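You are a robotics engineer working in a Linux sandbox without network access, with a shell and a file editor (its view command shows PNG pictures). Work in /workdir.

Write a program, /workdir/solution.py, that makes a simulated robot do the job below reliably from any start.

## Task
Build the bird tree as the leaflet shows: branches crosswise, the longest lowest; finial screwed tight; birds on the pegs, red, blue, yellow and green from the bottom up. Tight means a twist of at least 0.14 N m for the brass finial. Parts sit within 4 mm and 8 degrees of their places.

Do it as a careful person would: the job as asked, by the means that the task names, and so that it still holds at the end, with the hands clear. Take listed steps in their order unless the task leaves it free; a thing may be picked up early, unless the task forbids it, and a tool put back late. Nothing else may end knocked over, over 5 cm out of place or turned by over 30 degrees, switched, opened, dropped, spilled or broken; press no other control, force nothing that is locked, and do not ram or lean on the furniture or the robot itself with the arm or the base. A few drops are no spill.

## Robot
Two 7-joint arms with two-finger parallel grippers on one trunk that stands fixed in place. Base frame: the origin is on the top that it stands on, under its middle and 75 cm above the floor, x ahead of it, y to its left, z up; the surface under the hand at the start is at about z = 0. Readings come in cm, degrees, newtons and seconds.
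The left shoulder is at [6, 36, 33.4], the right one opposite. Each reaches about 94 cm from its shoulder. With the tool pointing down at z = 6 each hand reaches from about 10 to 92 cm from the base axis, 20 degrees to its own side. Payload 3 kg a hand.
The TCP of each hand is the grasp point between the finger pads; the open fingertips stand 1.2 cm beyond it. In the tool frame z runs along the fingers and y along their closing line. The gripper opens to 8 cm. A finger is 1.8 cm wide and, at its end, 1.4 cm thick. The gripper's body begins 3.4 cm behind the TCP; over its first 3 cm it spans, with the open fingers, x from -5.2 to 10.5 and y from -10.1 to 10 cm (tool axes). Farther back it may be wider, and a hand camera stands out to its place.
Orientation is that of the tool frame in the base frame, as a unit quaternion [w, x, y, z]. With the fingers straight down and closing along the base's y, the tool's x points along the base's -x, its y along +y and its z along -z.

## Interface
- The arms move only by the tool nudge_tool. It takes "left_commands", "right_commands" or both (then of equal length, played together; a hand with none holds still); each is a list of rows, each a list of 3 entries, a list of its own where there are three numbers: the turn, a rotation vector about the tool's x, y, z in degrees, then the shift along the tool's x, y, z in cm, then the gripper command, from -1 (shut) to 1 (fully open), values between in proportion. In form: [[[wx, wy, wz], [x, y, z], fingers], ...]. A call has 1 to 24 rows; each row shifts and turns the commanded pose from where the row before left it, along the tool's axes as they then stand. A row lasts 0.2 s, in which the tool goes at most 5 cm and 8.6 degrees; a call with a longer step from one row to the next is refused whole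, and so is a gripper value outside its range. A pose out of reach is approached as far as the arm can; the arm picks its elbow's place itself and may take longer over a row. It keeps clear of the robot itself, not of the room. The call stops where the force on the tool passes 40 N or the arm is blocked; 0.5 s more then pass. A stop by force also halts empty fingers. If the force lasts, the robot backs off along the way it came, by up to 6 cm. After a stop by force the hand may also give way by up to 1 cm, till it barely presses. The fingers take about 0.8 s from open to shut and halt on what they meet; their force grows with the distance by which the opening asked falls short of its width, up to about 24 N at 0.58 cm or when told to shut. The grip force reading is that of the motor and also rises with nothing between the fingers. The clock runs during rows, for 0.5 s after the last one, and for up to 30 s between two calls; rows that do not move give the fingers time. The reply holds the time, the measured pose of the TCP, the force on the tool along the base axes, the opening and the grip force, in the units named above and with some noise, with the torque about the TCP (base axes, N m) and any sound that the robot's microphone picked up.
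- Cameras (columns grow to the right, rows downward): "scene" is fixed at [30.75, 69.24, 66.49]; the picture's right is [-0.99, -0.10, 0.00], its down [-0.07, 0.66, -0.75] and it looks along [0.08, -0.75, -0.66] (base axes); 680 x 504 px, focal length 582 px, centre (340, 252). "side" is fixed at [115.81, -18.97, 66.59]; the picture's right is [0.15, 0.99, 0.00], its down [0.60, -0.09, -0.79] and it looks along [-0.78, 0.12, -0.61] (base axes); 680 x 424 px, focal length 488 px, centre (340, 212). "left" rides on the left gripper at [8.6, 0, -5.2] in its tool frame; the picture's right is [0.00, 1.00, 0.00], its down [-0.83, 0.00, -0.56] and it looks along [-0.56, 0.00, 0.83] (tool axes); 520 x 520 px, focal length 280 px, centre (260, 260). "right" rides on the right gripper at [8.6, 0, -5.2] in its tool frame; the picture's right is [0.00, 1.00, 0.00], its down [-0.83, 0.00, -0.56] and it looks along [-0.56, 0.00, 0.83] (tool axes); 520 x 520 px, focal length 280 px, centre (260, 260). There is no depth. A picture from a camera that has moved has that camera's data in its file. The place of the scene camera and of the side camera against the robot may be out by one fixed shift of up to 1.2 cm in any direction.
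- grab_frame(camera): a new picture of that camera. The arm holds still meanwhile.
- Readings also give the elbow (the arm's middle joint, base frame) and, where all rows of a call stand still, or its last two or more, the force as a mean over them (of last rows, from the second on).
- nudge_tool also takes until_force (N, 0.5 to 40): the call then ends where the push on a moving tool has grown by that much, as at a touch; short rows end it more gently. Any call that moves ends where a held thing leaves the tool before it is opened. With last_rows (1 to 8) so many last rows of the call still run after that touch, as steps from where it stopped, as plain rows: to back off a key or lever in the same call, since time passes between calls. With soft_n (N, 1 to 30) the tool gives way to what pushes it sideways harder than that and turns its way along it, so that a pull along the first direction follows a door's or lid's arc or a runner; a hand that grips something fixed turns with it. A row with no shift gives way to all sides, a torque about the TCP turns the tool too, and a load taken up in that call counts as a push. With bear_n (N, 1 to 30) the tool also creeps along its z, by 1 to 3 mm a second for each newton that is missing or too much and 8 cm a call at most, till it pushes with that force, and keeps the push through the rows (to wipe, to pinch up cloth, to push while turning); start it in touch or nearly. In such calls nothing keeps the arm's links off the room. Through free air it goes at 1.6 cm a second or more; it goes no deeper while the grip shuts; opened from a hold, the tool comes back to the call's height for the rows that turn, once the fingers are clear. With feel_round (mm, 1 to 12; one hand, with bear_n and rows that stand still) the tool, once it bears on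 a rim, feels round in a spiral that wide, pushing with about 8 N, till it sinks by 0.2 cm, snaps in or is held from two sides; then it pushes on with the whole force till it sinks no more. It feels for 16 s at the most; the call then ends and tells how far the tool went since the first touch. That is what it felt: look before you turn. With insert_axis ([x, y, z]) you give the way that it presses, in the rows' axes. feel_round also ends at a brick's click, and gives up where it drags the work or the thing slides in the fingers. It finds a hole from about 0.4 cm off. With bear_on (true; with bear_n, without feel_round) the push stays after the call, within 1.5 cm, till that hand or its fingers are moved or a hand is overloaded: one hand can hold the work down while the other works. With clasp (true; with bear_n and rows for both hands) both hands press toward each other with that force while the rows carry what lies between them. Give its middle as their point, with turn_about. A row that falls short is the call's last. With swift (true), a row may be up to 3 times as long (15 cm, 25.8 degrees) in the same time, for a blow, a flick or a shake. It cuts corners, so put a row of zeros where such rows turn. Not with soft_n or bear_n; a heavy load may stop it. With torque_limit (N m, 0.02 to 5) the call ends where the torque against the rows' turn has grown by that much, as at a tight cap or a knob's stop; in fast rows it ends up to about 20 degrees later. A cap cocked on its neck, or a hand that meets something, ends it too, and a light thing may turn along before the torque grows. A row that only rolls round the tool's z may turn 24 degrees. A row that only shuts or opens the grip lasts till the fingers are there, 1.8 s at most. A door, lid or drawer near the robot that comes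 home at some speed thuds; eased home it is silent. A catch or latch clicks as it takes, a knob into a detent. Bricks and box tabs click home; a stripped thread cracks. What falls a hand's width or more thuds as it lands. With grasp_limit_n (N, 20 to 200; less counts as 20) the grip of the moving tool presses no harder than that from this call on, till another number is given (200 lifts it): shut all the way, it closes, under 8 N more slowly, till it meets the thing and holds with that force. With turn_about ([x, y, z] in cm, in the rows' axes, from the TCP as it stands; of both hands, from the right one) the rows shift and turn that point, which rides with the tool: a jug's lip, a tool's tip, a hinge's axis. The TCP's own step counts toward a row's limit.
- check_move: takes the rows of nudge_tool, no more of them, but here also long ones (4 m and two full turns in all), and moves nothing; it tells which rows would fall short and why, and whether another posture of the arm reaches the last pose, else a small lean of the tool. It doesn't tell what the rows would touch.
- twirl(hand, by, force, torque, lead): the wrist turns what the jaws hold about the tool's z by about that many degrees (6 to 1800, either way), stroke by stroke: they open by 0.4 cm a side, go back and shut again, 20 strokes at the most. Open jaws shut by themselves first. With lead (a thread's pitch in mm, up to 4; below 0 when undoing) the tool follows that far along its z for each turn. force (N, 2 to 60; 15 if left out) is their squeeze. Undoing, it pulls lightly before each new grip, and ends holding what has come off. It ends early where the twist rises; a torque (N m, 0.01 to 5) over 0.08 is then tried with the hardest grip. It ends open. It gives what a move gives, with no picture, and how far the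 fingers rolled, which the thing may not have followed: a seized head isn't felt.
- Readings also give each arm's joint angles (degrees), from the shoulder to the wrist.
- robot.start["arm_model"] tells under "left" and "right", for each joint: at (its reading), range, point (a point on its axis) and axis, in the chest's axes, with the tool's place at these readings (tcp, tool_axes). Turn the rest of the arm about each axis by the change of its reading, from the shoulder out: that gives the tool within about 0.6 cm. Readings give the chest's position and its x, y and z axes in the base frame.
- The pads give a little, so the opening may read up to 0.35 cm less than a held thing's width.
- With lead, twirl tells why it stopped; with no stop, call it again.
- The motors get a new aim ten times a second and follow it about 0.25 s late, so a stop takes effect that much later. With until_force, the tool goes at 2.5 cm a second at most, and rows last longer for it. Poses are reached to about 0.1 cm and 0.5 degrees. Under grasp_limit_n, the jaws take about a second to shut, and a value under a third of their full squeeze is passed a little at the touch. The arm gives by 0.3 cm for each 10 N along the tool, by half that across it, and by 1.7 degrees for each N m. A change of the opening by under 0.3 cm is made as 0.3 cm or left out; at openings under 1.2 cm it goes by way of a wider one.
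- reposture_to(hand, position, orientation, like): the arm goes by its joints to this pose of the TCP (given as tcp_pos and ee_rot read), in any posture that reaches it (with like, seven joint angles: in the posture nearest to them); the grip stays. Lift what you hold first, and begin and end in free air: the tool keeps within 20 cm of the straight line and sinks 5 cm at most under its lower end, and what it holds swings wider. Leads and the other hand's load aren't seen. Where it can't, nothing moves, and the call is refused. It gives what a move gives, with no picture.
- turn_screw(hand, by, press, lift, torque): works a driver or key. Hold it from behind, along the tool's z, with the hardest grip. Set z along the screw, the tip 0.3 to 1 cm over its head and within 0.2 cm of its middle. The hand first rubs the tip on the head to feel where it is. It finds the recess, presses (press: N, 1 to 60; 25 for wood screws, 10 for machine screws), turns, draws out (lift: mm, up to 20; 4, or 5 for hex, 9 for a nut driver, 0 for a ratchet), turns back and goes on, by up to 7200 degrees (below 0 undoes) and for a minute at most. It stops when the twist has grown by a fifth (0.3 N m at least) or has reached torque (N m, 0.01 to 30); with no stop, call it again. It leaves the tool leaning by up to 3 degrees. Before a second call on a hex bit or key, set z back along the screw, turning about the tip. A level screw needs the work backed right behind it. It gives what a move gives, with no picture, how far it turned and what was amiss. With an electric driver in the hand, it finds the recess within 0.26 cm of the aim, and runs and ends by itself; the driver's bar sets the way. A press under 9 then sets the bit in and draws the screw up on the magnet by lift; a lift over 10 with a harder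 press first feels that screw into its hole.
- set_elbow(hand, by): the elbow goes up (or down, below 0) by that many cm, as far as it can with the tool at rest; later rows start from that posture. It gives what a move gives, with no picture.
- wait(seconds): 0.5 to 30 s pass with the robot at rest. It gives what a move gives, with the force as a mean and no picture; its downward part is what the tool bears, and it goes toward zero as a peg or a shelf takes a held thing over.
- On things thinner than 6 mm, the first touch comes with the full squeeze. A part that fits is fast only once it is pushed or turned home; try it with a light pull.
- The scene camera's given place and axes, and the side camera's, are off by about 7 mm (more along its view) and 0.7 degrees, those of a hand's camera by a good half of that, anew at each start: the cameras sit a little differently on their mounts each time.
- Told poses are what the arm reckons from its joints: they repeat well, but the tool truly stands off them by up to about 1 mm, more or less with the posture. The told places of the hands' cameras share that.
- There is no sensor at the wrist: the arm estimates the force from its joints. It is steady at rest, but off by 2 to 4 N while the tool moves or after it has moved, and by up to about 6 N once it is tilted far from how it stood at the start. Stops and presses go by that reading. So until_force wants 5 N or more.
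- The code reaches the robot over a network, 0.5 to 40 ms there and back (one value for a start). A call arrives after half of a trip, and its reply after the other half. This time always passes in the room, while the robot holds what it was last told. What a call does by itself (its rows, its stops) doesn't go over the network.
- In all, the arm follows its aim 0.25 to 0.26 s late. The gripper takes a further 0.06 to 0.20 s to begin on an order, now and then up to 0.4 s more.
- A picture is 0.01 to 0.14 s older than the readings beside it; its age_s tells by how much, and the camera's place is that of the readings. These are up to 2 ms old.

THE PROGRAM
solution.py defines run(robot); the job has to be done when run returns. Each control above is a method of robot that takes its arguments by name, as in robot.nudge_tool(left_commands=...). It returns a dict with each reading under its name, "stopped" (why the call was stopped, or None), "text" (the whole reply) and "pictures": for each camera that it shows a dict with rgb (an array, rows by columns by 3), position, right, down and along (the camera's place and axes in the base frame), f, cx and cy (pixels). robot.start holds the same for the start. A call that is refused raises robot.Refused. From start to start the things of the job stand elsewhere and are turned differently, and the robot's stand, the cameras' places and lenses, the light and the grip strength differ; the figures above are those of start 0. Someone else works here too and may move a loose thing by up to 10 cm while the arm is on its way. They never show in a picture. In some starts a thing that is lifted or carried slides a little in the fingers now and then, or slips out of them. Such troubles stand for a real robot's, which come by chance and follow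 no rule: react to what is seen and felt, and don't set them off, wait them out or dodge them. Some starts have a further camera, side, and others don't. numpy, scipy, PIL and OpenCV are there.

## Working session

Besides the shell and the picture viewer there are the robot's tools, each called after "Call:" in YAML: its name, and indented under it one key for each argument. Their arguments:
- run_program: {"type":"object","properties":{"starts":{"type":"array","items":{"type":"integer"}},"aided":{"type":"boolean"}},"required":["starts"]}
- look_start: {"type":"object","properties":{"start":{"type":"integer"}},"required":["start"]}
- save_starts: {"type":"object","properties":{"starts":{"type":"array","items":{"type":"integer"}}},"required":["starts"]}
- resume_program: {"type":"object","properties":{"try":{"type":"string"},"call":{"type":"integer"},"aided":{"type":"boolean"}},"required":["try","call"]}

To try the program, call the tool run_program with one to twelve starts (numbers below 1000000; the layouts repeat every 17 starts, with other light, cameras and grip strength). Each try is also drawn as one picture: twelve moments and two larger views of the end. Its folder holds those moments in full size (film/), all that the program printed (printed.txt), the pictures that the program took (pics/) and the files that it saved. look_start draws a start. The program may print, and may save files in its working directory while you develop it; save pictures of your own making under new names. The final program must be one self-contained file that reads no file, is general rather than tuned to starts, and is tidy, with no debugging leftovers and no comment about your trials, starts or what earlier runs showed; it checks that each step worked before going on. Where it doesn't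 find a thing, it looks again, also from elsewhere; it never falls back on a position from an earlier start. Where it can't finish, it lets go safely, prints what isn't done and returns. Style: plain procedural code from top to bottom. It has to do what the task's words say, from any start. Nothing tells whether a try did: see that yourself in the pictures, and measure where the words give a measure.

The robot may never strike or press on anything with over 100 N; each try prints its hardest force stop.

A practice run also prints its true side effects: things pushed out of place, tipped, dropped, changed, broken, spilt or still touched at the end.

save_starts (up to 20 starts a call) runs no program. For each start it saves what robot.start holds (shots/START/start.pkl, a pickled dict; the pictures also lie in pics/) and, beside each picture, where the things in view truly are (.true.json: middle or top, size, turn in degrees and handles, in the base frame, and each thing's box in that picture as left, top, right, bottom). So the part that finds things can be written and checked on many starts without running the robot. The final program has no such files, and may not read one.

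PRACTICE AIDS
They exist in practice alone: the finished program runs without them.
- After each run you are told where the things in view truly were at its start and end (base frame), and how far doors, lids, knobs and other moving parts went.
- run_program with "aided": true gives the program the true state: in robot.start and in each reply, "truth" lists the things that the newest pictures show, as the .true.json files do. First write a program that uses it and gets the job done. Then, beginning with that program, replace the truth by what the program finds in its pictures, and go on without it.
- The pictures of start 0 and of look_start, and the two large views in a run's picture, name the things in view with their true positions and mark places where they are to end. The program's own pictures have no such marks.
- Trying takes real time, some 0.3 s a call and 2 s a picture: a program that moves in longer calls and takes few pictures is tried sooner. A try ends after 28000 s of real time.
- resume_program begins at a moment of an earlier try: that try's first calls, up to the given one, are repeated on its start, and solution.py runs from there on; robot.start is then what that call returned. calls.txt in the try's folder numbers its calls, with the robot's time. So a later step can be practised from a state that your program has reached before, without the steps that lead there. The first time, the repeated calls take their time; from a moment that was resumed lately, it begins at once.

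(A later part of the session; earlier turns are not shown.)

Call:
run_program:
  starts: [134,136,141,91,144,145,146,147,148,149,150,151]

```text
start 134: the program ran to its end; ended at 1527 s after 950 calls; force stops 0; side effects: none; picture: runs/049_start134/film.png
truly, at the start (base frame, cm): square tree stem middle [41.7, -44.0, 2.5], turned -95.0 degrees; wooden spacer middle [65.6, -1.9, 2.8], turned -38.0 degrees; perching bird middle [67.7, -9.5, 1.9], turned -170.0 degrees; perching bird middle [33.2, 7.5, 1.9], turned -106.0 degrees; perching bird middle [58.9, 11.4, 3.1], turned 39.0 degrees; wooden spacer middle [41.9, 2.7, 2.8], turned -133.0 degrees; long branch middle [52.3, -41.5, 2.2], turned 90.0 degrees; perching bird middle [65.6, 8.0, 3.1], turned 172.0 degrees; longest branch middle [47.0, -47.0, 2.2], turned 90.0 degrees; wooden spacer middle [35.9, 12.6, 1.4], turned 92.0 degrees; perching bird middle [47.3, 3.1, 3.1], turned -177.0 degrees; perching bird middle [49.5, 23.5, 3.1], turned -137.0 degrees; perching bird middle [46.9, 9.8, 3.1], turned 51.0 degrees; wooden spacer middle [65.0, 18.9, 2.8], turned 89.0 degrees; shortest branch middle [68.0, -27.4, 1.5], turned -100.0 degrees; perching bird middle [61.8, -10.7, 3.1], turned 153.0 degrees
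truly, at the end (base frame, cm): square tree stem middle [52.5, -17.1, 11.8], turned -91.0 degrees; wooden spacer middle [52.5, -17.2, 18.1], turned -44.0 degrees; perching bird middle [51.8, -27.4, 10.0], turned 89.0 degrees; perching bird middle [52.4, -6.8, 10.0], turned 90.0 degrees; perching bird middle [61.0, -17.1, 14.2], turned 91.0 degrees; wooden spacer middle [52.5, -17.1, 9.8], turned -99.0 degrees; long branch middle [52.6, -17.1, 12.3], turned -180.0 degrees; perching bird middle [43.4, -17.1, 14.2], turned 91.0 degrees; longest branch middle [52.5, -17.1, 8.1], turned -91.0 degrees; wooden spacer middle [52.5, -17.0, 5.6], turned 21.0 degrees; perching bird middle [52.2, -10.8, 18.4], turned 90.0 degrees; perching bird middle [52.0, -23.5, 18.4], turned 90.0 degrees; perching bird middle [47.4, -17.1, 22.6], turned 90.0 degrees; wooden spacer middle [52.5, -17.1, 14.0], turned 58.0 degrees; shortest branch middle [52.6, -17.2, 20.7], turned -1.0 degrees; perching bird middle [56.9, -17.3, 22.6], turned 89.0 degrees
12 cm branch: it lies otherwise than it did
second red bird: it would not go on
second red bird: it would not go on
The bird tree is built.

start 136: the program ran to its end; ended at 1344 s after 886 calls; force stops 0; side effects: none; picture: runs/049_start136/film.png
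truly, at the start (base frame, cm): square tree stem middle [53.5, -29.9, 2.5], turned -32.0 degrees; wooden spacer middle [48.6, 14.7, 1.4], turned -45.0 degrees; perching bird middle [26.1, 0.2, 3.1], turned 110.0 degrees; perching bird middle [22.8, 14.8, 3.1], turned 160.0 degrees; perching bird middle [9.6, 15.9, 3.1], turned 112.0 degrees; wooden spacer middle [33.2, 20.4, 2.8], turned -52.0 degrees; long branch middle [59.3, -20.7, 2.2], turned 135.0 degrees; perching bird middle [24.4, 5.9, 3.1], turned 134.0 degrees; longest branch middle [59.4, -28.3, 2.2], turned 135.0 degrees; wooden spacer middle [18.2, 25.0, 2.8], turned 161.0 degrees; perching bird middle [33.9, 12.1, 3.1], turned 51.0 degrees; perching bird middle [5.7, 11.4, 1.9], turned -58.0 degrees; perching bird middle [17.0, 9.3, 3.1], turned 124.0 degrees; wooden spacer middle [25.4, 31.3, 2.8], turned 140.0 degrees; shortest branch middle [58.2, 2.7, 1.0], turned 128.0 degrees; perching bird middle [31.8, 6.1, 3.1], turned 74.0 degrees
truly, at the end (base frame, cm): square tree stem middle [42.1, -3.3, 11.8], turned 134.0 degrees; wooden spacer middle [42.1, -3.2, 5.6], turned -158.0 degrees; perching bird middle [49.0, -10.9, 10.0], turned 134.0 degrees; perching bird middle [34.6, 3.8, 10.0], turned 135.0 degrees; perching bird middle [48.2, 2.5, 14.2], turned 135.0 degrees; wooden spacer middle [42.1, -3.3, 9.8], turned 0.0 degrees; long branch middle [42.1, -3.2, 12.3], turned -137.0 degrees; perching bird middle [35.4, -9.6, 14.2], turned 135.0 degrees; longest branch middle [42.1, -3.2, 8.1], turned 135.0 degrees; wooden spacer middle [42.2, -3.3, 18.1], turned 56.0 degrees; perching bird middle [37.4, 0.9, 18.4], turned 135.0 degrees; perching bird middle [46.3, -8.2, 18.4], turned 135.0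 degrees; perching bird middle [45.2, -0.3, 22.6], turned 135.0 degrees; wooden spacer middle [42.2, -3.3, 14.0], turned 177.0 degrees; shortest branch middle [42.1, -3.3, 20.7], turned -135.0 degrees; perching bird middle [38.4, -7.0, 22.6], turned 136.0 degrees
The bird tree is built.

start 141: the program ran to its end; ended at 1333 s after 885 calls; force stops 0; side effects: none; picture: runs/049_start141/film.png
truly, at the start (base frame, cm): square tree stem middle [41.7, -44.0, 2.5], turned -85.0 degrees; wooden spacer middle [67.5, -10.3, 1.6], turned 63.0 degrees; perching bird middle [43.0, 0.0, 3.1], turned -120.0 degrees; perching bird middle [37.1, 9.3, 1.9], turned -167.0 degrees; perching bird middle [49.1, 15.2, 3.1], turned -79.0 degrees; wooden spacer middle [65.2, 5.4, 2.8], turned 87.0 degrees; long branch middle [52.3, -41.5, 2.2], turned 90.0 degrees; perching bird middle [69.4, -0.7, 1.9], turned 116.0 degrees; longest branch middle [47.0, -47.0, 2.2], turned 90.0 degrees; wooden spacer middle [37.6, 18.1, 1.6], turned 111.0 degrees; perching bird middle [63.1, -1.9, 3.1], turned 158.0 degrees; perching bird middle [48.6, 25.9, 3.1], turned -47.0 degrees; perching bird middle [51.0, 9.8, 3.1], turned -84.0 degrees; wooden spacer middle [68.9, 12.4, 1.4], turned 94.0 degrees; shortest branch middle [69.0, -43.0, 1.0], turned 75.0 degrees; perching bird middle [57.2, 2.7, 3.1], turned 73.0 degrees
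truly, at the end (base frame, cm): square tree stem middle [52.5, -17.1, 11.8], turned 90.0 degrees; wooden spacer middle [52.6, -17.2, 14.0], turned 45.0 degrees; perching bird middle [51.8, -27.4, 10.0], turned 91.0 degrees; perching bird middle [52.4, -6.8, 10.0], turned 90.0 degrees; perching bird middle [43.3, -17.0, 14.2], turned 91.0 degrees; wooden spacer middle [52.5, -17.1, 9.8], turned 38.0 degrees; long branch middle [52.5, -17.1, 12.3], turned 179.0 degrees; perching bird middle [60.9, -17.2, 14.2], turned 89.0 degrees; longest branch middle [52.5, -17.1, 8.1], turned -92.0 degrees; wooden spacer middle [52.5, -17.2, 18.1], turned 112.0 degrees; perching bird middle [52.1, -23.6, 18.4], turned 90.0 degrees; perching bird middle [52.1, -10.8, 18.4], turned 90.0 degrees; perching bird middle [56.9, -17.3, 22.6], turned 90.0 degrees; wooden spacer middle [52.5, -17.1, 5.6], turned 160.0 degrees; shortest branch middle [52.5, -17.3, 20.7], turned 0.0 degrees; perching bird middle [47.4, -17.3, 22.6], turned 91.0 degrees
second blue bird: it lies otherwise than it did
second blue bird: it would not go on
The bird tree is built.

start 91: the program ran to its end; ended at 1410 s after 903 calls; force stops 0; side effects: none; picture: runs/049_start91/film.png
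truly, at the start (base frame, cm): square tree stem middle [41.7, -44.0, 2.5], turned -79.0 degrees; wooden spacer middle [68.5, -0.6, 1.6], turned 52.0 degrees; perching bird middle [61.3, -3.9, 3.1], turned 3.0 degrees; perching bird middle [51.6, 9.3, 3.1], turned 115.0 degrees; perching bird middle [40.5, 24.7, 3.1], turned -91.0 degrees; wooden spacer middle [58.4, 6.8, 2.8], turned -101.0 degrees; long branch middle [52.3, -41.5, 2.2], turned 90.0 degrees; perching bird middle [51.6, 2.9, 3.1], turned 103.0 degrees; longest branch middle [47.0, -47.0, 2.2], turned 90.0 degrees; wooden spacer middle [44.9, 19.1, 2.8], turned -84.0 degrees; perching bird middle [42.3, 4.7, 3.1], turned 69.0 degrees; perching bird middle [46.1, 12.5, 3.1], turned -161.0 degrees; perching bird middle [36.1, 10.3, 1.9], turned -178.0 degrees; wooden spacer middle [51.1, 22.0, 2.8], turned -3.0 degrees; shortest branch middle [65.2, -40.7, 2.2], turned -80.0 degrees; perching bird middle [69.7, -10.6, 1.6], turned 111.0 degrees
truly, at the end (base frame, cm): square tree stem middle [52.5, -17.0, 11.8], turned 89.0 degrees; wooden spacer middle [52.6, -17.0, 18.1], turned 101.0 degrees; perching bird middle [52.2, -6.7, 10.0], turned 90.0 degrees; perching bird middle [51.9, -27.3, 10.0], turned 90.0 degrees; perching bird middle [43.3, -16.9, 14.2], turned 91.0 degrees; wooden spacer middle [52.6, -17.1, 9.8], turned -89.0 degrees; long branch middle [52.6, -17.0, 12.3], turned -1.0 degrees; perching bird middle [60.9, -17.1, 14.2], turned 91.0 degrees; longest branch middle [52.5, -17.0, 8.1], turned -91.0 degrees; wooden spacer middle [52.6, -17.0, 14.0], turned -113.0 degrees; perching bird middle [52.2, -10.7, 18.4], turned 90.0 degrees; perching bird middle [52.0, -23.3, 18.4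], turned 89.0 degrees; perching bird middle [47.3, -17.0, 22.6], turned 90.0 degrees; wooden spacer middle [52.4, -17.0, 5.6], turned 51.0 degrees; shortest branch middle [52.6, -17.0, 20.7], turned -1.0 degrees; perching bird middle [56.9, -17.0, 22.6], turned 91.0 degrees
first blue bird: it would not go on
first green bird: it lies otherwise than it did
The bird tree is built.

start 144: the program ran to its end; ended at 1430 s after 881 calls; force stops 0; side effects: none; picture: runs/049_start144/film.png
truly, at the start (base frame, cm): square tree stem middle [41.7, -44.0, 2.5], turned -102.0 degrees; wooden spacer middle [65.2, -5.1, 2.8], turned -163.0 degrees; perching bird middle [67.4, -11.1, 1.9], turned 37.0 degrees; perching bird middle [36.5, 9.1, 1.9], turned 129.0 degrees; perching bird middle [52.3, 24.7, 3.1], turned -172.0 degrees; wooden spacer middle [65.8, 0.8, 2.8], turned -80.0 degrees; long branch middle [52.3, -41.5, 2.2], turned 90.0 degrees; perching bird middle [59.7, -1.7, 3.1], turned -102.0 degrees; longest branch middle [47.0, -47.0, 2.2], turned 90.0 degrees; wooden spacer middle [61.9, 15.0, 2.8], turned -156.0 degrees; perching bird middle [43.7, 3.3, 3.1], turned 41.0 degrees; perching bird middle [63.0, 22.2, 3.1], turned 112.0 degrees; perching bird middle [43.6, 9.6, 3.1], turned 79.0 degrees; wooden spacer middle [56.4, 18.7, 2.8], turned 86.0 degrees; shortest branch middle [65.8, -28.1, 2.2], turned 145.0 degrees; perching bird middle [57.1, 9.5, 3.1], turned -69.0 degrees
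truly, at the end (base frame, cm): square tree stem middle [52.5, -17.0, 11.8], turned -91.0 degrees; wooden spacer middle [52.6, -17.0, 18.1], turned -132.0 degrees; perching bird middle [51.9, -27.2, 10.0], turned 88.0 degrees; perching bird middle [52.3, -6.7, 10.0], turned 89.0 degrees; perching bird middle [43.4, -16.9, 14.2], turned 91.0 degrees; wooden spacer middle [52.5, -17.1, 9.8], turned -137.0 degrees; long branch middle [52.6, -17.0, 12.3], turned 179.0 degrees; perching bird middle [60.9, -17.2, 14.2], turned 91.0 degrees; longest branch middle [52.5, -17.0, 8.1], turned -91.0 degrees; wooden spacer middle [52.6, -16.9, 14.0], turned 140.0 degrees; perching bird middle [52.3, -10.6, 18.4], turned 90.0 degrees; perching bird middle [52.1, -23.3, 18.4], turned 90.0 degrees; perching bird middle [47.3, -16.9, 22.6], turned 90.0 degrees; wooden spacer middle [52.5, -17.0, 5.6], turned 21.0 degrees; shortest branch middle [52.6, -17.0, 20.7], turned 178.0 degrees; perching bird middle [57.0, -17.1, 22.6], turned 89.0 degrees
The bird tree is built.

start 145: the program ran to its end; ended at 1906 s after 1275 calls; force stops 0; side effects: none; picture: runs/049_start145/film.png
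truly, at the start (base frame, cm): square tree stem middle [41.7, -44.0, 2.5], turned -79.0 degrees; wooden spacer middle [69.6, -6.7, 1.4], turned -107.0 degrees; perching bird middle [43.6, -3.3, 3.1], turned 65.0 degrees; perching bird middle [50.2, 25.8, 3.1], turned -173.0 degrees; perching bird middle [42.7, 17.8, 3.1], turned -165.0 degrees; wooden spacer middle [68.4, 8.0, 1.4], turned -88.0 degrees; long branch middle [52.3, -41.5, 2.2], turned 90.0 degrees; perching bird middle [58.5, -0.9, 3.1], turned -171.0 degrees; longest branch middle [47.0, -47.0, 2.2], turned 90.0 degrees; wooden spacer middle [45.3, 25.0, 2.8], turned -21.0 degrees; perching bird middle [43.7, 3.3, 3.1], turned 41.0 degrees; perching bird middle [69.6, 22.3, 1.9], turned -170.0 degrees; perching bird middle [33.8, 9.7, 1.4], turned -86.0 degrees; wooden spacer middle [56.5, 17.0, 2.8], turned -168.0 degrees; shortest branch middle [62.0, -29.5, 2.2], turned -13.0 degrees; perching bird middle [67.8, -14.6, 1.9], turned 169.0 degrees
truly, at the end (base frame, cm): square tree stem middle [52.5, -17.0, 11.8], turned -90.0 degrees; wooden spacer middle [52.5, -17.0, 5.6], turned 22.0 degrees; perching bird middle [51.9, -27.2, 10.0], turned 90.0 degrees; perching bird middle [52.3, -6.7, 10.0], turned 89.0 degrees; perching bird middle [43.4, -16.5, 14.2], turned 90.0 degrees; wooden spacer middle [52.5, -17.0, 9.8], turned -23.0 degrees; long branch middle [52.5, -17.0, 12.3], turned -3.0 degrees; perching bird middle [61.0, -17.4, 14.2], turned 89.0 degrees; longest branch middle [52.5, -17.0, 8.1], turned -91.0 degrees; wooden spacer middle [52.6, -16.9, 18.4], turned -110.0 degrees; perching bird middle [43.7, -23.7, 2.9], turned -93.0 degrees; perching bird middle [52.2, -10.4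, 18.0], turned 92.0 degrees; perching bird middle [33.8, 9.7, 1.4], turned -86.0 degrees; wooden spacer middle [52.6, -17.0, 14.0], turned 128.0 degrees; shortest branch middle [52.6, -16.9, 20.9], turned -1.0 degrees; perching bird middle [67.8, -14.6, 1.9], turned 169.0 degrees
23 cm branch: stopped (right hand): the held thing left the tool; the commanded pose is now the measured one
second blue bird: it would not go on
second yellow bird: it would not go on
second yellow bird: it is not seen in its place
second yellow bird: there is no room to take it
second yellow bird: there is no room to take it
second yellow bird: there is no room to take it
second yellow bird: there is no room to take it
second yellow bird: there is no room to take it
second yellow bird: there is no room to take it
second yellow bird: there is no room to take it
second yellow bird: there is no room to take it
second yellow bird: there is no room to take it
second yellow bird: there is no room to take it
second yellow bird: there is no room to take it
second yellow bird: there is no room to take it
second yellow bird: there is no room to take it
second yellow bird: there is no room to take it
second yellow bird: there is no room to take it
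second yellow bird: there is no room to take it
second yellow bird: there is no room to take it
second yellow bird: there is no room to take it
second yellow bird: there is no room to take it
second yellow bird: there is no room to take it
Giving up: the second yellow bird could not be put on.
Not done: second yellow bird, first green bird, second green bird.

start 146: the program ran to its end; ended at 1330 s after 855 calls; force stops 0; side effects: none; picture: runs/049_start146/film.png
truly, at the start (base frame, cm): square tree stem middle [41.7, -44.0, 2.5], turned -93.0 degrees; wooden spacer middle [69.8, 5.1, 1.4], turned -79.0 degrees; perching bird middle [62.0, -1.0, 3.1], turned -25.0 degrees; perching bird middle [35.3, 17.8, 1.9], turned -65.0 degrees; perching bird middle [60.8, 12.2, 3.1], turned -146.0 degrees; wooden spacer middle [62.9, -12.5, 2.8], turned 11.0 degrees; long branch middle [52.3, -41.5, 2.2], turned 90.0 degrees; perching bird middle [47.1, 3.6, 3.1], turned 90.0 degrees; longest branch middle [47.0, -47.0, 2.2], turned 90.0 degrees; wooden spacer middle [67.5, 17.3, 1.6], turned -94.0 degrees; perching bird middle [70.2, 10.0, 1.1], turned -132.0 degrees; perching bird middle [54.3, 19.3, 3.1], turned -148.0 degrees; perching bird middle [49.9, 10.7, 3.1], turned 2.0 degrees; wooden spacer middle [46.9, 24.8, 2.8], turned 108.0 degrees; shortest branch middle [67.7, -45.1, 1.4], turned -91.0 degrees; perching bird middle [69.5, -4.8, 1.9], turned 65.0 degrees
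truly, at the end (base frame, cm): square tree stem middle [52.5, -17.0, 11.8], turned -91.0 degrees; wooden spacer middle [52.5, -17.0, 5.6], turned -72.0 degrees; perching bird middle [52.2, -6.6, 10.0], turned 90.0 degrees; perching bird middle [51.9, -27.4, 10.0], turned 90.0 degrees; perching bird middle [60.8, -17.3, 14.2], turned 89.0 degrees; wooden spacer middle [52.5, -17.0, 18.1], turned 58.0 degrees; long branch middle [52.5, -17.0, 12.3], turned 178.0 degrees; perching bird middle [43.2, -16.7, 14.2], turned 90.0 degrees; longest branch middle [52.5, -17.0, 8.1], turned -91.0 degrees; wooden spacer middle [52.4, -17.0, 14.0], turned 175.0 degrees; perching bird middle [51.7, -23.4, 18.4], turned 89.0 degrees; perching bird middle [52.2, -10.7, 18.4], turned 88.0 degrees; perching bird middle [47.3, -16.9, 22.6], turned 89.0 degrees; wooden spacer middle [52.5, -17.0, 9.8], turned 18.0 degrees; shortest branch middle [52.5, -17.1, 20.7], turned -1.0 degrees; perching bird middle [56.9, -17.2, 22.6], turned 91.0 degrees
first yellow bird: it lies otherwise than it did
The bird tree is built.

start 147: the program ran to its end; ended at 1351 s after 894 calls; force stops 0; side effects: none; picture: runs/049_start147/film.png
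truly, at the start (base frame, cm): square tree stem middle [41.7, -44.0, 2.5], turned -99.0 degrees; wooden spacer middle [67.7, 8.9, 1.4], turned -86.0 degrees; perching bird middle [43.6, -3.3, 3.1], turned 65.0 degrees; perching bird middle [51.6, 9.3, 3.1], turned 115.0 degrees; perching bird middle [65.8, 14.5, 3.1], turned -34.0 degrees; wooden spacer middle [36.2, 3.4, 2.0], turned 85.0 degrees; long branch middle [52.3, -41.5, 2.2], turned 90.0 degrees; perching bird middle [61.8, -6.7, 3.1], turned -5.0 degrees; longest branch middle [47.0, -47.0, 2.2], turned 90.0 degrees; wooden spacer middle [64.0, 23.3, 2.8], turned 151.0 degrees; perching bird middle [62.9, 1.4, 3.1], turned 24.0 degrees; perching bird middle [42.9, 25.6, 3.1], turned -69.0 degrees; perching bird middle [35.6, 12.4, 1.9], turned -84.0 degrees; wooden spacer middle [45.7, 19.2, 2.8], turned -6.0 degrees; shortest branch middle [33.9, -50.0, 1.0], turned 127.0 degrees; perching bird middle [52.0, 2.0, 3.1], turned 102.0 degrees
truly, at the end (base frame, cm): square tree stem middle [52.6, -17.0, 11.8], turned -91.0 degrees; wooden spacer middle [52.7, -17.0, 18.1], turned 175.0 degrees; perching bird middle [52.2, -6.7, 10.0], turned 88.0 degrees; perching bird middle [52.0, -27.3, 10.0], turned 91.0 degrees; perching bird middle [60.9, -17.3, 14.2], turned 90.0 degrees; wooden spacer middle [52.5, -17.0, 5.6], turned -1.0 degrees; long branch middle [52.6, -17.0, 12.3], turned 178.0 degrees; perching bird middle [43.3, -16.7, 14.2], turned 90.0 degrees; longest branch middle [52.5, -17.0, 8.1], turned -91.0 degrees; wooden spacer middle [52.6, -16.9, 14.0], turned 134.0 degrees; perching bird middle [52.3, -10.5, 18.4], turned 89.0 degrees; perching bird middle [52.1, -23.3, 18.4], turned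 90.0 degrees; perching bird middle [47.4, -16.9, 22.6], turned 90.0 degrees; wooden spacer middle [52.5, -17.0, 9.8], turned 29.0 degrees; shortest branch middle [52.6, -17.0, 20.7], turned 179.0 degrees; perching bird middle [57.0, -17.1, 22.6], turned 91.0 degrees
The bird tree is built.

start 148: the program ran to its end; ended at 1249 s after 837 calls; force stops 0; side effects: none; picture: runs/049_start148/film.png
truly, at the start (base frame, cm): square tree stem middle [41.7, -44.0, 2.5], turned -66.0 degrees; wooden spacer middle [63.3, -12.4, 2.8], turned -69.0 degrees; perching bird middle [49.4, 5.5, 3.1], turned -24.0 degrees; perching bird middle [48.3, 26.5, 3.1], turned -54.0 degrees; perching bird middle [40.9, 23.3, 3.1], turned 91.0 degrees; wooden spacer middle [70.1, -10.0, 1.6], turned 131.0 degrees; long branch middle [52.3, -41.5, 2.2], turned 90.0 degrees; perching bird middle [67.7, 3.8, 1.9], turned -16.0 degrees; longest branch middle [47.0, -47.0, 2.2], turned 90.0 degrees; wooden spacer middle [57.4, 22.5, 2.8], turned -102.0 degrees; perching bird middle [70.3, -1.1, 1.1], turned -134.0 degrees; perching bird middle [40.9, 17.2, 3.1], turned -169.0 degrees; perching bird middle [39.4, 10.6, 3.1], turned -29.0 degrees; wooden spacer middle [68.3, 20.2, 1.6], turned -84.0 degrees; shortest branch middle [64.8, -44.4, 2.2], turned -109.0 degrees; perching bird middle [51.8, -3.1, 3.1], turned 29.0 degrees
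truly, at the end (base frame, cm): square tree stem middle [52.5, -17.0, 11.8], turned -90.0 degrees; wooden spacer middle [52.4, -17.1, 18.1], turned -47.0 degrees; perching bird middle [51.9, -27.2, 10.0], turned 89.0 degrees; perching bird middle [52.2, -6.7, 10.0], turned 90.0 degrees; perching bird middle [43.3, -16.8, 14.2], turned 89.0 degrees; wooden spacer middle [52.5, -17.0, 9.8], turned 166.0 degrees; long branch middle [52.4, -17.0, 12.3], turned 179.0 degrees; perching bird middle [60.8, -17.2, 14.2], turned 91.0 degrees; longest branch middle [52.5, -17.0, 8.1], turned -91.0 degrees; wooden spacer middle [52.5, -17.1, 5.6], turned -43.0 degrees; perching bird middle [51.9, -23.5, 18.4], turned 89.0 degrees; perching bird middle [52.1, -10.7, 18.4], turned 87.0 degrees; perching bird middle [56.8, -17.1, 22.6], turned 90.0 degrees; wooden spacer middle [52.4, -17.1, 14.0], turned 175.0 degrees; shortest branch middle [52.4, -17.1, 20.7], turned 180.0 degrees; perching bird middle [47.3, -17.1, 22.6], turned 90.0 degrees
first yellow bird: the jaws closed to 2.6 cm instead of 3.5 cm
The bird tree is built.

start 149: the program ran to its end; ended at 1497 s after 990 calls; force stops 0; side effects: none; picture: runs/049_start149/film.png
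truly, at the start (base frame, cm): square tree stem middle [53.5, -29.9, 2.5], turned -48.0 degrees; wooden spacer middle [36.8, 26.0, 1.6], turned -114.0 degrees; perching bird middle [34.0, 11.2, 3.1], turned -126.0 degrees; perching bird middle [24.0, 14.1, 3.1], turned 35.0 degrees; perching bird middle [12.3, 22.5, 3.1], turned -37.0 degrees; wooden spacer middle [47.0, 15.3, 1.4], turned 133.0 degrees; long branch middle [47.7, -15.6, 2.2], turned -133.0 degrees; perching bird middle [28.9, 7.6, 3.1], turned 146.0 degrees; longest branch middle [59.4, -28.3, 2.2], turned 135.0 degrees; wooden spacer middle [25.0, 20.1, 2.8], turned 29.0 degrees; perching bird middle [40.7, 20.0, 1.9], turned 18.0 degrees; perching bird middle [16.6, 17.4, 3.1], turned -155.0 degrees; perching bird middle [17.0, 9.3, 3.1], turned 124.0 degrees; wooden spacer middle [26.0, 36.3, 1.6], turned -34.0 degrees; shortest branch middle [66.4, -5.2, 1.8], turned 83.0 degrees; perching bird middle [19.3, -4.4, 1.4], turned -43.0 degrees
truly, at the end (base frame, cm): square tree stem middle [42.1, -3.2, 11.8], turned 134.0 degrees; wooden spacer middle [42.2, -3.2, 9.8], turned -133.0 degrees; perching bird middle [48.9, -10.9, 10.0], turned 136.0 degrees; perching bird middle [34.8, 3.9, 10.0], turned 135.0 degrees; perching bird middle [35.5, -9.7, 14.2], turned 135.0 degrees; wooden spacer middle [42.1, -3.2, 5.6], turned 112.0 degrees; long branch middle [42.1, -3.2, 12.3], turned -135.0 degrees; perching bird middle [48.0, 2.7, 14.2], turned 135.0 degrees; longest branch middle [42.1, -3.2, 8.1], turned 134.0 degrees; wooden spacer middle [42.1, -3.2, 18.1], turned -20.0 degrees; perching bird middle [37.3, 1.1, 18.4], turned 135.0 degrees; perching bird middle [46.1, -8.1, 18.4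], turned 135.0 degrees; perching bird middle [45.2, -0.2, 22.6], turned 136.0 degrees; wooden spacer middle [42.1, -3.2, 14.0], turned -22.0 degrees; shortest branch middle [42.1, -3.2, 20.7], turned 44.0 degrees; perching bird middle [38.4, -6.8, 22.6], turned 136.0 degrees
first red bird: it cannot go on as it is held
first green bird: stopped in row 3 (right hand): the held thing left the tool; the commanded pose is now the measured one
The bird tree is built.

start 150: the program ran to its end; ended at 1456 s after 934 calls; force stops 0; side effects: none; picture: runs/049_start150/film.png
truly, at the start (base frame, cm): square tree stem middle [41.7, -44.0, 2.5], turned -102.0 degrees; wooden spacer middle [59.4, -3.7, 2.8], turned -9.0 degrees; perching bird middle [45.8, -0.9, 3.1], turned 85.0 degrees; perching bird middle [52.1, 7.3, 3.1], turned -45.0 degrees; perching bird middle [49.5, 21.6, 3.1], turned 121.0 degrees; wooden spacer middle [63.8, 7.3, 2.8], turned 98.0 degrees; long branch middle [52.3, -41.5, 2.2], turned 90.0 degrees; perching bird middle [70.2, -3.2, 1.9], turned -140.0 degrees; longest branch middle [47.0, -47.0, 2.2], turned 90.0 degrees; wooden spacer middle [63.4, 17.5, 2.8], turned -11.0 degrees; perching bird middle [70.8, 2.5, 1.9], turned -75.0 degrees; perching bird middle [56.4, 19.7, 3.1], turned -127.0 degrees; perching bird middle [33.0, 7.0, 1.6], turned -83.0 degrees; wooden spacer middle [62.8, 24.6, 2.8], turned 155.0 degrees; shortest branch middle [65.3, -30.7, 2.2], turned -59.0 degrees; perching bird middle [71.1, -13.7, 1.6], turned 97.0 degrees
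truly, at the end (base frame, cm): square tree stem middle [52.5, -17.0, 11.8], turned 90.0 degrees; wooden spacer middle [52.5, -17.0, 9.8], turned -6.0 degrees; perching bird middle [52.3, -6.7, 10.0], turned 91.0 degrees; perching bird middle [51.9, -27.4, 10.0], turned 89.0 degrees; perching bird middle [43.3, -17.0, 14.2], turned 89.0 degrees; wooden spacer middle [52.5, -17.1, 18.1], turned 72.0 degrees; long branch middle [52.5, -17.0, 12.3], turned 180.0 degrees; perching bird middle [60.9, -17.1, 14.2], turned 92.0 degrees; longest branch middle [52.5, -17.0, 8.1], turned -91.0 degrees; wooden spacer middle [52.5, -17.1, 5.6], turned 47.0 degrees; perching bird middle [52.0, -23.4, 18.4], turned 90.0 degrees; perching bird middle [52.2, -10.7, 18.4], turned 89.0 degrees; perching bird middle [56.8, -17.1, 22.6], turned 91.0 degrees; wooden spacer middle [52.5, -17.1, 14.0], turned 94.0 degrees; shortest branch middle [52.5, -17.1, 20.7], turned 0.0 degrees; perching bird middle [47.3, -17.1, 22.6], turned 90.0 degrees
23 cm branch: it lies otherwise than it did
second blue bird: it would not go on
second blue bird: it would not go on
The bird tree is built.

start 151: the program ran to its end; ended at 1476 s after 980 calls; force stops 0; side effects: none; picture: runs/049_start151/film.png
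truly, at the start (base frame, cm): square tree stem middle [41.7, -44.0, 2.5], turned -95.0 degrees; wooden spacer middle [65.6, -1.9, 2.8], turned -38.0 degrees; perching bird middle [67.7, -9.5, 1.9], turned -170.0 degrees; perching bird middle [33.2, 7.5, 1.9], turned -106.0 degrees; perching bird middle [58.9, 11.4, 3.1], turned 39.0 degrees; wooden spacer middle [41.9, 2.7, 2.8], turned -133.0 degrees; long branch middle [52.3, -41.5, 2.2], turned 90.0 degrees; perching bird middle [65.6, 8.0, 3.1], turned 172.0 degrees; longest branch middle [47.0, -47.0, 2.2], turned 90.0 degrees; wooden spacer middle [35.9, 12.6, 1.4], turned 92.0 degrees; perching bird middle [47.3, 3.1, 3.1], turned -177.0 degrees; perching bird middle [49.5, 23.5, 3.1], turned -137.0 degrees; perching bird middle [46.9, 9.8, 3.1], turned 51.0 degrees; wooden spacer middle [65.0, 18.9, 2.8], turned 89.0 degrees; shortest branch middle [68.0, -27.4, 1.5], turned -100.0 degrees; perching bird middle [61.8, -10.7, 3.1], turned 153.0 degrees
truly, at the end (base frame, cm): square tree stem middle [52.5, -17.0, 11.8], turned -91.0 degrees; wooden spacer middle [52.4, -16.9, 18.1], turned -45.0 degrees; perching bird middle [52.2, -6.7, 10.0], turned 89.0 degrees; perching bird middle [51.8, -27.3, 10.0], turned 89.0 degrees; perching bird middle [60.9, -17.1, 14.2], turned 91.0 degrees; wooden spacer middle [52.4, -16.9, 14.0], turned -132.0 degrees; long branch middle [52.5, -17.0, 12.3], turned 179.0 degrees; perching bird middle [43.2, -16.8, 14.2], turned 91.0 degrees; longest branch middle [52.5, -17.0, 8.1], turned -91.0 degrees; wooden spacer middle [52.5, -17.0, 5.6], turned 17.0 degrees; perching bird middle [52.2, -10.5, 18.4], turned 90.0 degrees; perching bird middle [52.0, -23.3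, 18.4], turned 90.0 degrees; perching bird middle [47.3, -16.9, 22.6], turned 91.0 degrees; wooden spacer middle [52.5, -17.0, 9.8], turned 52.0 degrees; shortest branch middle [52.4, -16.9, 20.7], turned -1.0 degrees; perching bird middle [56.7, -17.0, 22.6], turned 90.0 degrees
20 cm branch: the jaws closed to 1.8 cm instead of 2.8 cm
20 cm branch: it is not where it was
20 cm branch: stopped (right hand): the held thing left the tool; the commanded pose is now the measured one
12 cm branch: it lies otherwise than it did
12 cm branch: stopped (left hand): the held thing left the tool; the commanded pose is now the measured one
The bird tree is built.
```

```bash
cd /workdir; for d in runs/049_*; do echo "$(basename $d) $(grep -E '^\[[0-9]+ [0-9]+s\]    twirl' $d/log.txt | sed -E 's/.*twirl (-?[0-9]+) (.*) ([0-9.]+) \[([0-9.-]+), ([0-9.-]+), ([0-9.]+)\] ([0-9.]+)/\3>\6/' | tr '\n' ' ') | $(grep -E "fingers rolled" $d/log.txt | sed -E "s/.*rolled: ([0-9.-]+).*/\1/" | tr '\n' ' ')"; done; grep -n "=== first yellow" -A75 runs/049_start145/log.txt | cut -c1-200 | head -90; grep -c "leant\|REFUSED" runs/049_*/log.txt
```

```text
049_start134 23.31>23.1 22.53>22.35 22.44>22.31 22.5>22.39 22.51>22.68  | 720.0 720.0 720.0 373.0 234.0 
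049_start136 23.03>22.78 22.46>22.21 22.45>22.32  | 720.0 720.0 677.0 
049_start141 23.02>22.75 22.54>22.33 22.54>22.39 22.51>22.47  | 720.0 720.0 720.0 53.0 
049_start144 23.33>23.2 22.46>22.34 22.42>22.37 22.48>22.39 22.47>22.38  | 720.0 720.0 720.0 402.0 161.0 
049_start145 23.3>23.08 22.5>22.29 22.5>22.32 22.52>22.47  | 720.0 720.0 720.0 12.0 
049_start146 23.06>22.84 22.44>22.27 22.52>22.4 22.54>22.51  | 720.0 720.0 720.0 9.0 
049_start147 23.01>22.86 22.46>22.19 22.46>22.34 22.44>22.41  | 720.0 720.0 720.0 2.0 
049_start148 23.3>23.07 22.48>22.23 22.53>22.24 22.59>22.55  | 720.0 720.0 720.0 18.0 
049_start149 23.36>23.09 22.53>22.34 22.43>22.32 22.45>22.43  | 720.0 720.0 720.0 9.0 
049_start150 23.02>22.79 22.51>22.29 22.48>22.23 22.48>22.43  | 720.0 720.0 720.0 164.0 
049_start151 23.31>23.15 22.54>22.41 22.61>22.49 22.61>22.6  | 720.0 720.0 720.0 18.0 
049_start91 23.11>22.83 22.49>22.3 22.48>22.26 22.45>22.41  | 720.0 720.0 720.0 329.0 
273:[631 1031s] === first yellow bird [16.98 39.64  0.  ] lean 0 real 2314
274-[631 1031s]   grasp right w3.5 g1.4 (16.9 39.2 2.2 h9 t-30 r-7) [4s]
275-[642 1051s]   refit first yellow bird q0.79/0.79 moved [-0.03  0.11  0.  ] rot 1 
276-[642 1051s]   grasp right w3.5 g1.4 (16.8 39.3 2.2 h10 t-30 r-7) [1s]
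277-[644 1056s]   feel (16.8 39.3 2.2 h10 t-30 r-7) short 0.00 off [-0.03  0.03 -0.  ] F [-0.3, -2.8, 2.8] w5.34
278-[647 1059s]   in hand q0.79 w3.31 d[-0.03 -0.04 -0.05] r[-0.51  0.24  0.16] 
279-[647 1059s]   mount
280-[647 1059s]   seat (-0.4 6.6 18.8 h-90 t-30 r-7) drop 0.0
281-[653 1065s]   in hand q0.74 w3.31 d[ 0.03 -0.   -0.01] r[-0.06  0.25  0.16] 
282-[653 1065s]   mate q0.70 d[0.02 0.05 0.06] r[ 0.5   0.19 -1.48] 
283-[653 1065s]   seat (-0.2 6.7 18.8 h-89 t-30 r-7) drop 0.0
284-[657 1072s]   feel (-0.2 6.7 18.8 h-89 t-30 r-7) short 0.00 off [-0.02  0.03 -0.01] F [1.2, -1.4, 1.8] w3.31
285-[658 1072s]   in hand q0.74 w3.31 d[ 0.01  0.   -0.01] r[-0.02 -0.03 -0.06] 
286-[658 1072s]   sag -0.05
287-[669 1083s]   mate q0.65 d[ 0.01 -0.08  0.02] r[-1.32  5.53  1.04] 
288-[669 1083s]   seated True tw1.6 q0.74 d[0.06 0.03 0.14] r[0.6  0.78 0.56] 
289-[669 1083s] === second yellow bird [-8.53 20.01  1.2 ] lean 0 real 2387
290-[669 1083s]   grasp left w3.5 g1.4 (-8.9 20.3 3.4 h42 t-7 r7) [4s]
291-[678 1097s]   refit second yellow bird q0.80/0.80 moved [-0.    0.02  0.  ] rot 1 
292-[678 1097s]   grasp left w3.5 g1.4 (-8.8 20.4 3.4 h41 t0 r7) [3s]
293-[680 1103s]   feel (-8.8 20.4 3.4 h41 t0 r7) short 0.00 off [ 0.02 -0.05  0.  ] F [1.2, -0.4, 1.4] w5.3
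294-[683 1105s]   in hand q0.73 w3.31 d[-0.06  0.02 -0.1 ] r[1.02 0.46 0.43] 
295-[683 1105s]   mount
296-[683 1105s]   seat (-0.6 -6.0 19.4 h91 t6 r9) drop 0.0
297-[690 1112s]   in hand q0.68 w3.31 d[ 0.01 -0.01 -0.01] r[-0.07  0.03 -0.77] 
298-[690 1112s]   mate q0.69 d[-0.07  0.01 -0.02] r[ 1.09 -0.35 -0.38] 
299-[690 1112s]   seat (-0.6 -6.0 19.4 h90 t6 r8) drop 0.0
300-[694 1119s]   feel (-0.6 -6.0 19.4 h90 t6 r8) short 0.00 off [ 0.07 -0.01  0.01] F [2.0, -1.1, 1.9] w3.31
301-[695 1119s]   in hand q0.59 w3.31 d[0.13 0.12 1.78] r[1.21 3.67 3.19] 
302-[696 1121s]   SETBACK second yellow bird: it would not go on
303-[697 1122s]   mount
304-[697 1122s]   seat (-1.0 -5.9 21.1 h94 t10 r8) drop 0.0
305-[701 1125s]   in hand q0.14 w3.31 d[-0.01 -0.02 -0.02] r[-0.44 -1.64  0.51] 
306-[701 1125s]   mate q0.71 d[0.03 0.03 0.08] r[ 0.07 -0.23  0.37] 
307-[701 1125s]   seat (-0.9 -5.9 21.1 h94 t8 r8) drop 0.0
308-[705 1131s]   feel (-0.9 -5.9 21.2 h94 t8 r8) short 0.00 off [0.08 0.04 0.03] F [0.0, -1.0, 1.1] w3.31
309-[706 1131s]   in hand q0.28 w3.31 d[-0.47  0.31 -0.1 ] r[ 5.87 -6.37 19.51] 
310-[706 1131s]   sag -0.03
311-[707 1131s]    ! nudge_tool  ['heard: thud']
312-[720 1147s]   mate q0.70 d[ 0.01  0.   -0.14] r[-0.19 -0.51  0.4 ] 
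313-[720 1147s]   seated False tw-0.5 q0.19 d[ 0.18 -0.12  0.07] r[ 0.42  1.68 -0.78] 
314-[726 1157s]   mate q0.71 d[-0.01 -0.   -0.04] r[ 0.31 -0.13 -0.04] 
315-[726 1157s]   seated False tw2.7 q0.15 d[0.25 0.07 0.21] r[0.21 1.41 2.47] 
316-[734 1168s]   mate q0.59 d[-0.    0.07  0.  ] r[-0.31 -2.7   0.96] 
317-[734 1168s]   seated False tw4.3 q0.16 d[-0.2  -0.02  0.01] r[-0.58 -1.66  2.96] 
318-[737 1172s]   mate q0.56 d[0.12 0.05 0.13] r[-0.04 -1.43 -2.91] 
319-[737 1172s]   seated False tw-0.7 q0.19 d[ 0.08  0.21 -0.15] r[ 0.05 -1.34  0.87] 
320-[741 1179s]   mate q0.57 d[-0.05 -0.05 -0.07] r[-0.73  0.99  0.36] 
321-[741 1179s]   seated False tw-0.6 q0.22 d[ 0.03  0.25 -0.27] r[-1.78 -1.91  0.6 ] 
322-[741 1179s]   SETBACK second yellow bird: it is not seen in its place
323-[741 1179s]   search
324-[758 1198s]   find [('second yellow bird', '[-6.99 -6.69  2.6 ] ')] [0.71, 0.61, 0.0, 0.0] [3s]
325-[758 1198s]   search done None 
326-[758 1198s]   TIGHT second yellow bird True
327-[758 1198s]   no grasp
328-[758 1198s]   SETBACK second yellow bird: there is no room to take it
329-[758 1198s]   search
330-[784 1236s]   find [('second yellow bird', '[-7.03 -6.68  2.61] ')] [0.72, 0.72, 0.0, 0.0] [4s]
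331-[784 1236s]   search done None 
332-[784 1236s]   TIGHT second yellow bird True
333-[784 1236s]   no grasp
334-[784 1236s]   SETBACK second yellow bird: there is no room to take it
335-[784 1236s]   search
336-[811 1272s]   find [('second yellow bird', '[-7.01 -6.69  2.54] ')] [0.74, 0.74, 0.34, 0.0] [6s]
337-[811 1272s]   search done None 
338-[811 1272s]   TIGHT second yellow bird True
339-[811 1272s]   no grasp
340-[811 1272s]   SETBACK second yellow bird: there is no room to take it
341-[811 1272s]   search
342-[838 1312s]   find [('second yellow bird', '[-7.03 -6.68  2.54] ')] [0.75, 0.74, 0.0, 0.0] [3s]
343-[838 1312s]   search done None 
344-[838 1312s]   TIGHT second yellow bird True
345-[838 1312s]   no grasp
346-[838 1312s]   SETBACK second yellow bird: there is no room to take it
347-[838 1312s]   search
348-[865 1349s]   find [('second yellow bird', '[-7.01 -6.67  2.5 ] ')] [0.75, 0.75, 0.0, 0.0] [3s]
runs/049_start134/log.txt:0
runs/049_start136/log.txt:0
runs/049_start141/log.txt:0
runs/049_start144/log.txt:0
runs/049_start145/log.txt:0
runs/049_start146/log.txt:0
runs/049_start147/log.txt:0
runs/049_start148/log.txt:0
runs/049_start149/log.txt:0
runs/049_start150/log.txt:0
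runs/049_start151/log.txt:0
runs/049_start91/log.txt:0
```

View /workdir/runs/049_start145/film.png

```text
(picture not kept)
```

```bash
cd /workdir/dev && sed -n '/def restore/,$p' tq.py; cat ov.py; python ov.py 049_start145 683 760; ls ../runs/049_start145/fits | tail -22 | tr '\n' ' '
```

```text
import sys,glob,numpy as np,cv2
# ov.py run from to [pattern]
run,a,b=sys.argv[1],int(sys.argv[2]),int(sys.argv[3]);pat=sys.argv[4] if len(sys.argv)>4 else ''
T=[]
for f in sorted(glob.glob(f'/workdir/runs/{run}*/ov/*{pat}*.jpg')):
    n=f.split('/')[-1][:-4]
    if a<=int(n[:4])<=b:
        im=cv2.imread(f)
        for k in range(im.shape[1]//260):
            t=im[:,260*k:260*k+260].copy();cv2.putText(t,n,(3,14),0,.45,(0,255,0),1);T.append(t)
T=T[:30];c=6
while len(T)%c: T.append(T[0]*0)
cv2.imwrite('/workdir/dev/o.png',np.vstack([np.hstack(T[i:i+c]) for i in range(0,len(T),c)]))
0658_sag.pkl 0669_mate.pkl 0669_seat.pkl 0678_refit.pkl 0683_hand.pkl 0690_hand.pkl 0690_mate.pkl 0695_hand.pkl 0701_hand.pkl 0701_mate.pkl 0706_hand.pkl 0706_sag.pkl 0720_mate.pkl 0720_seat.pkl 0726_mate.pkl 0726_seat.pkl 0734_mate.pkl 0734_seat.pkl 0737_mate.pkl 0737_seat.pkl 0741_mate.pkl 0741_seat.pkl 
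```

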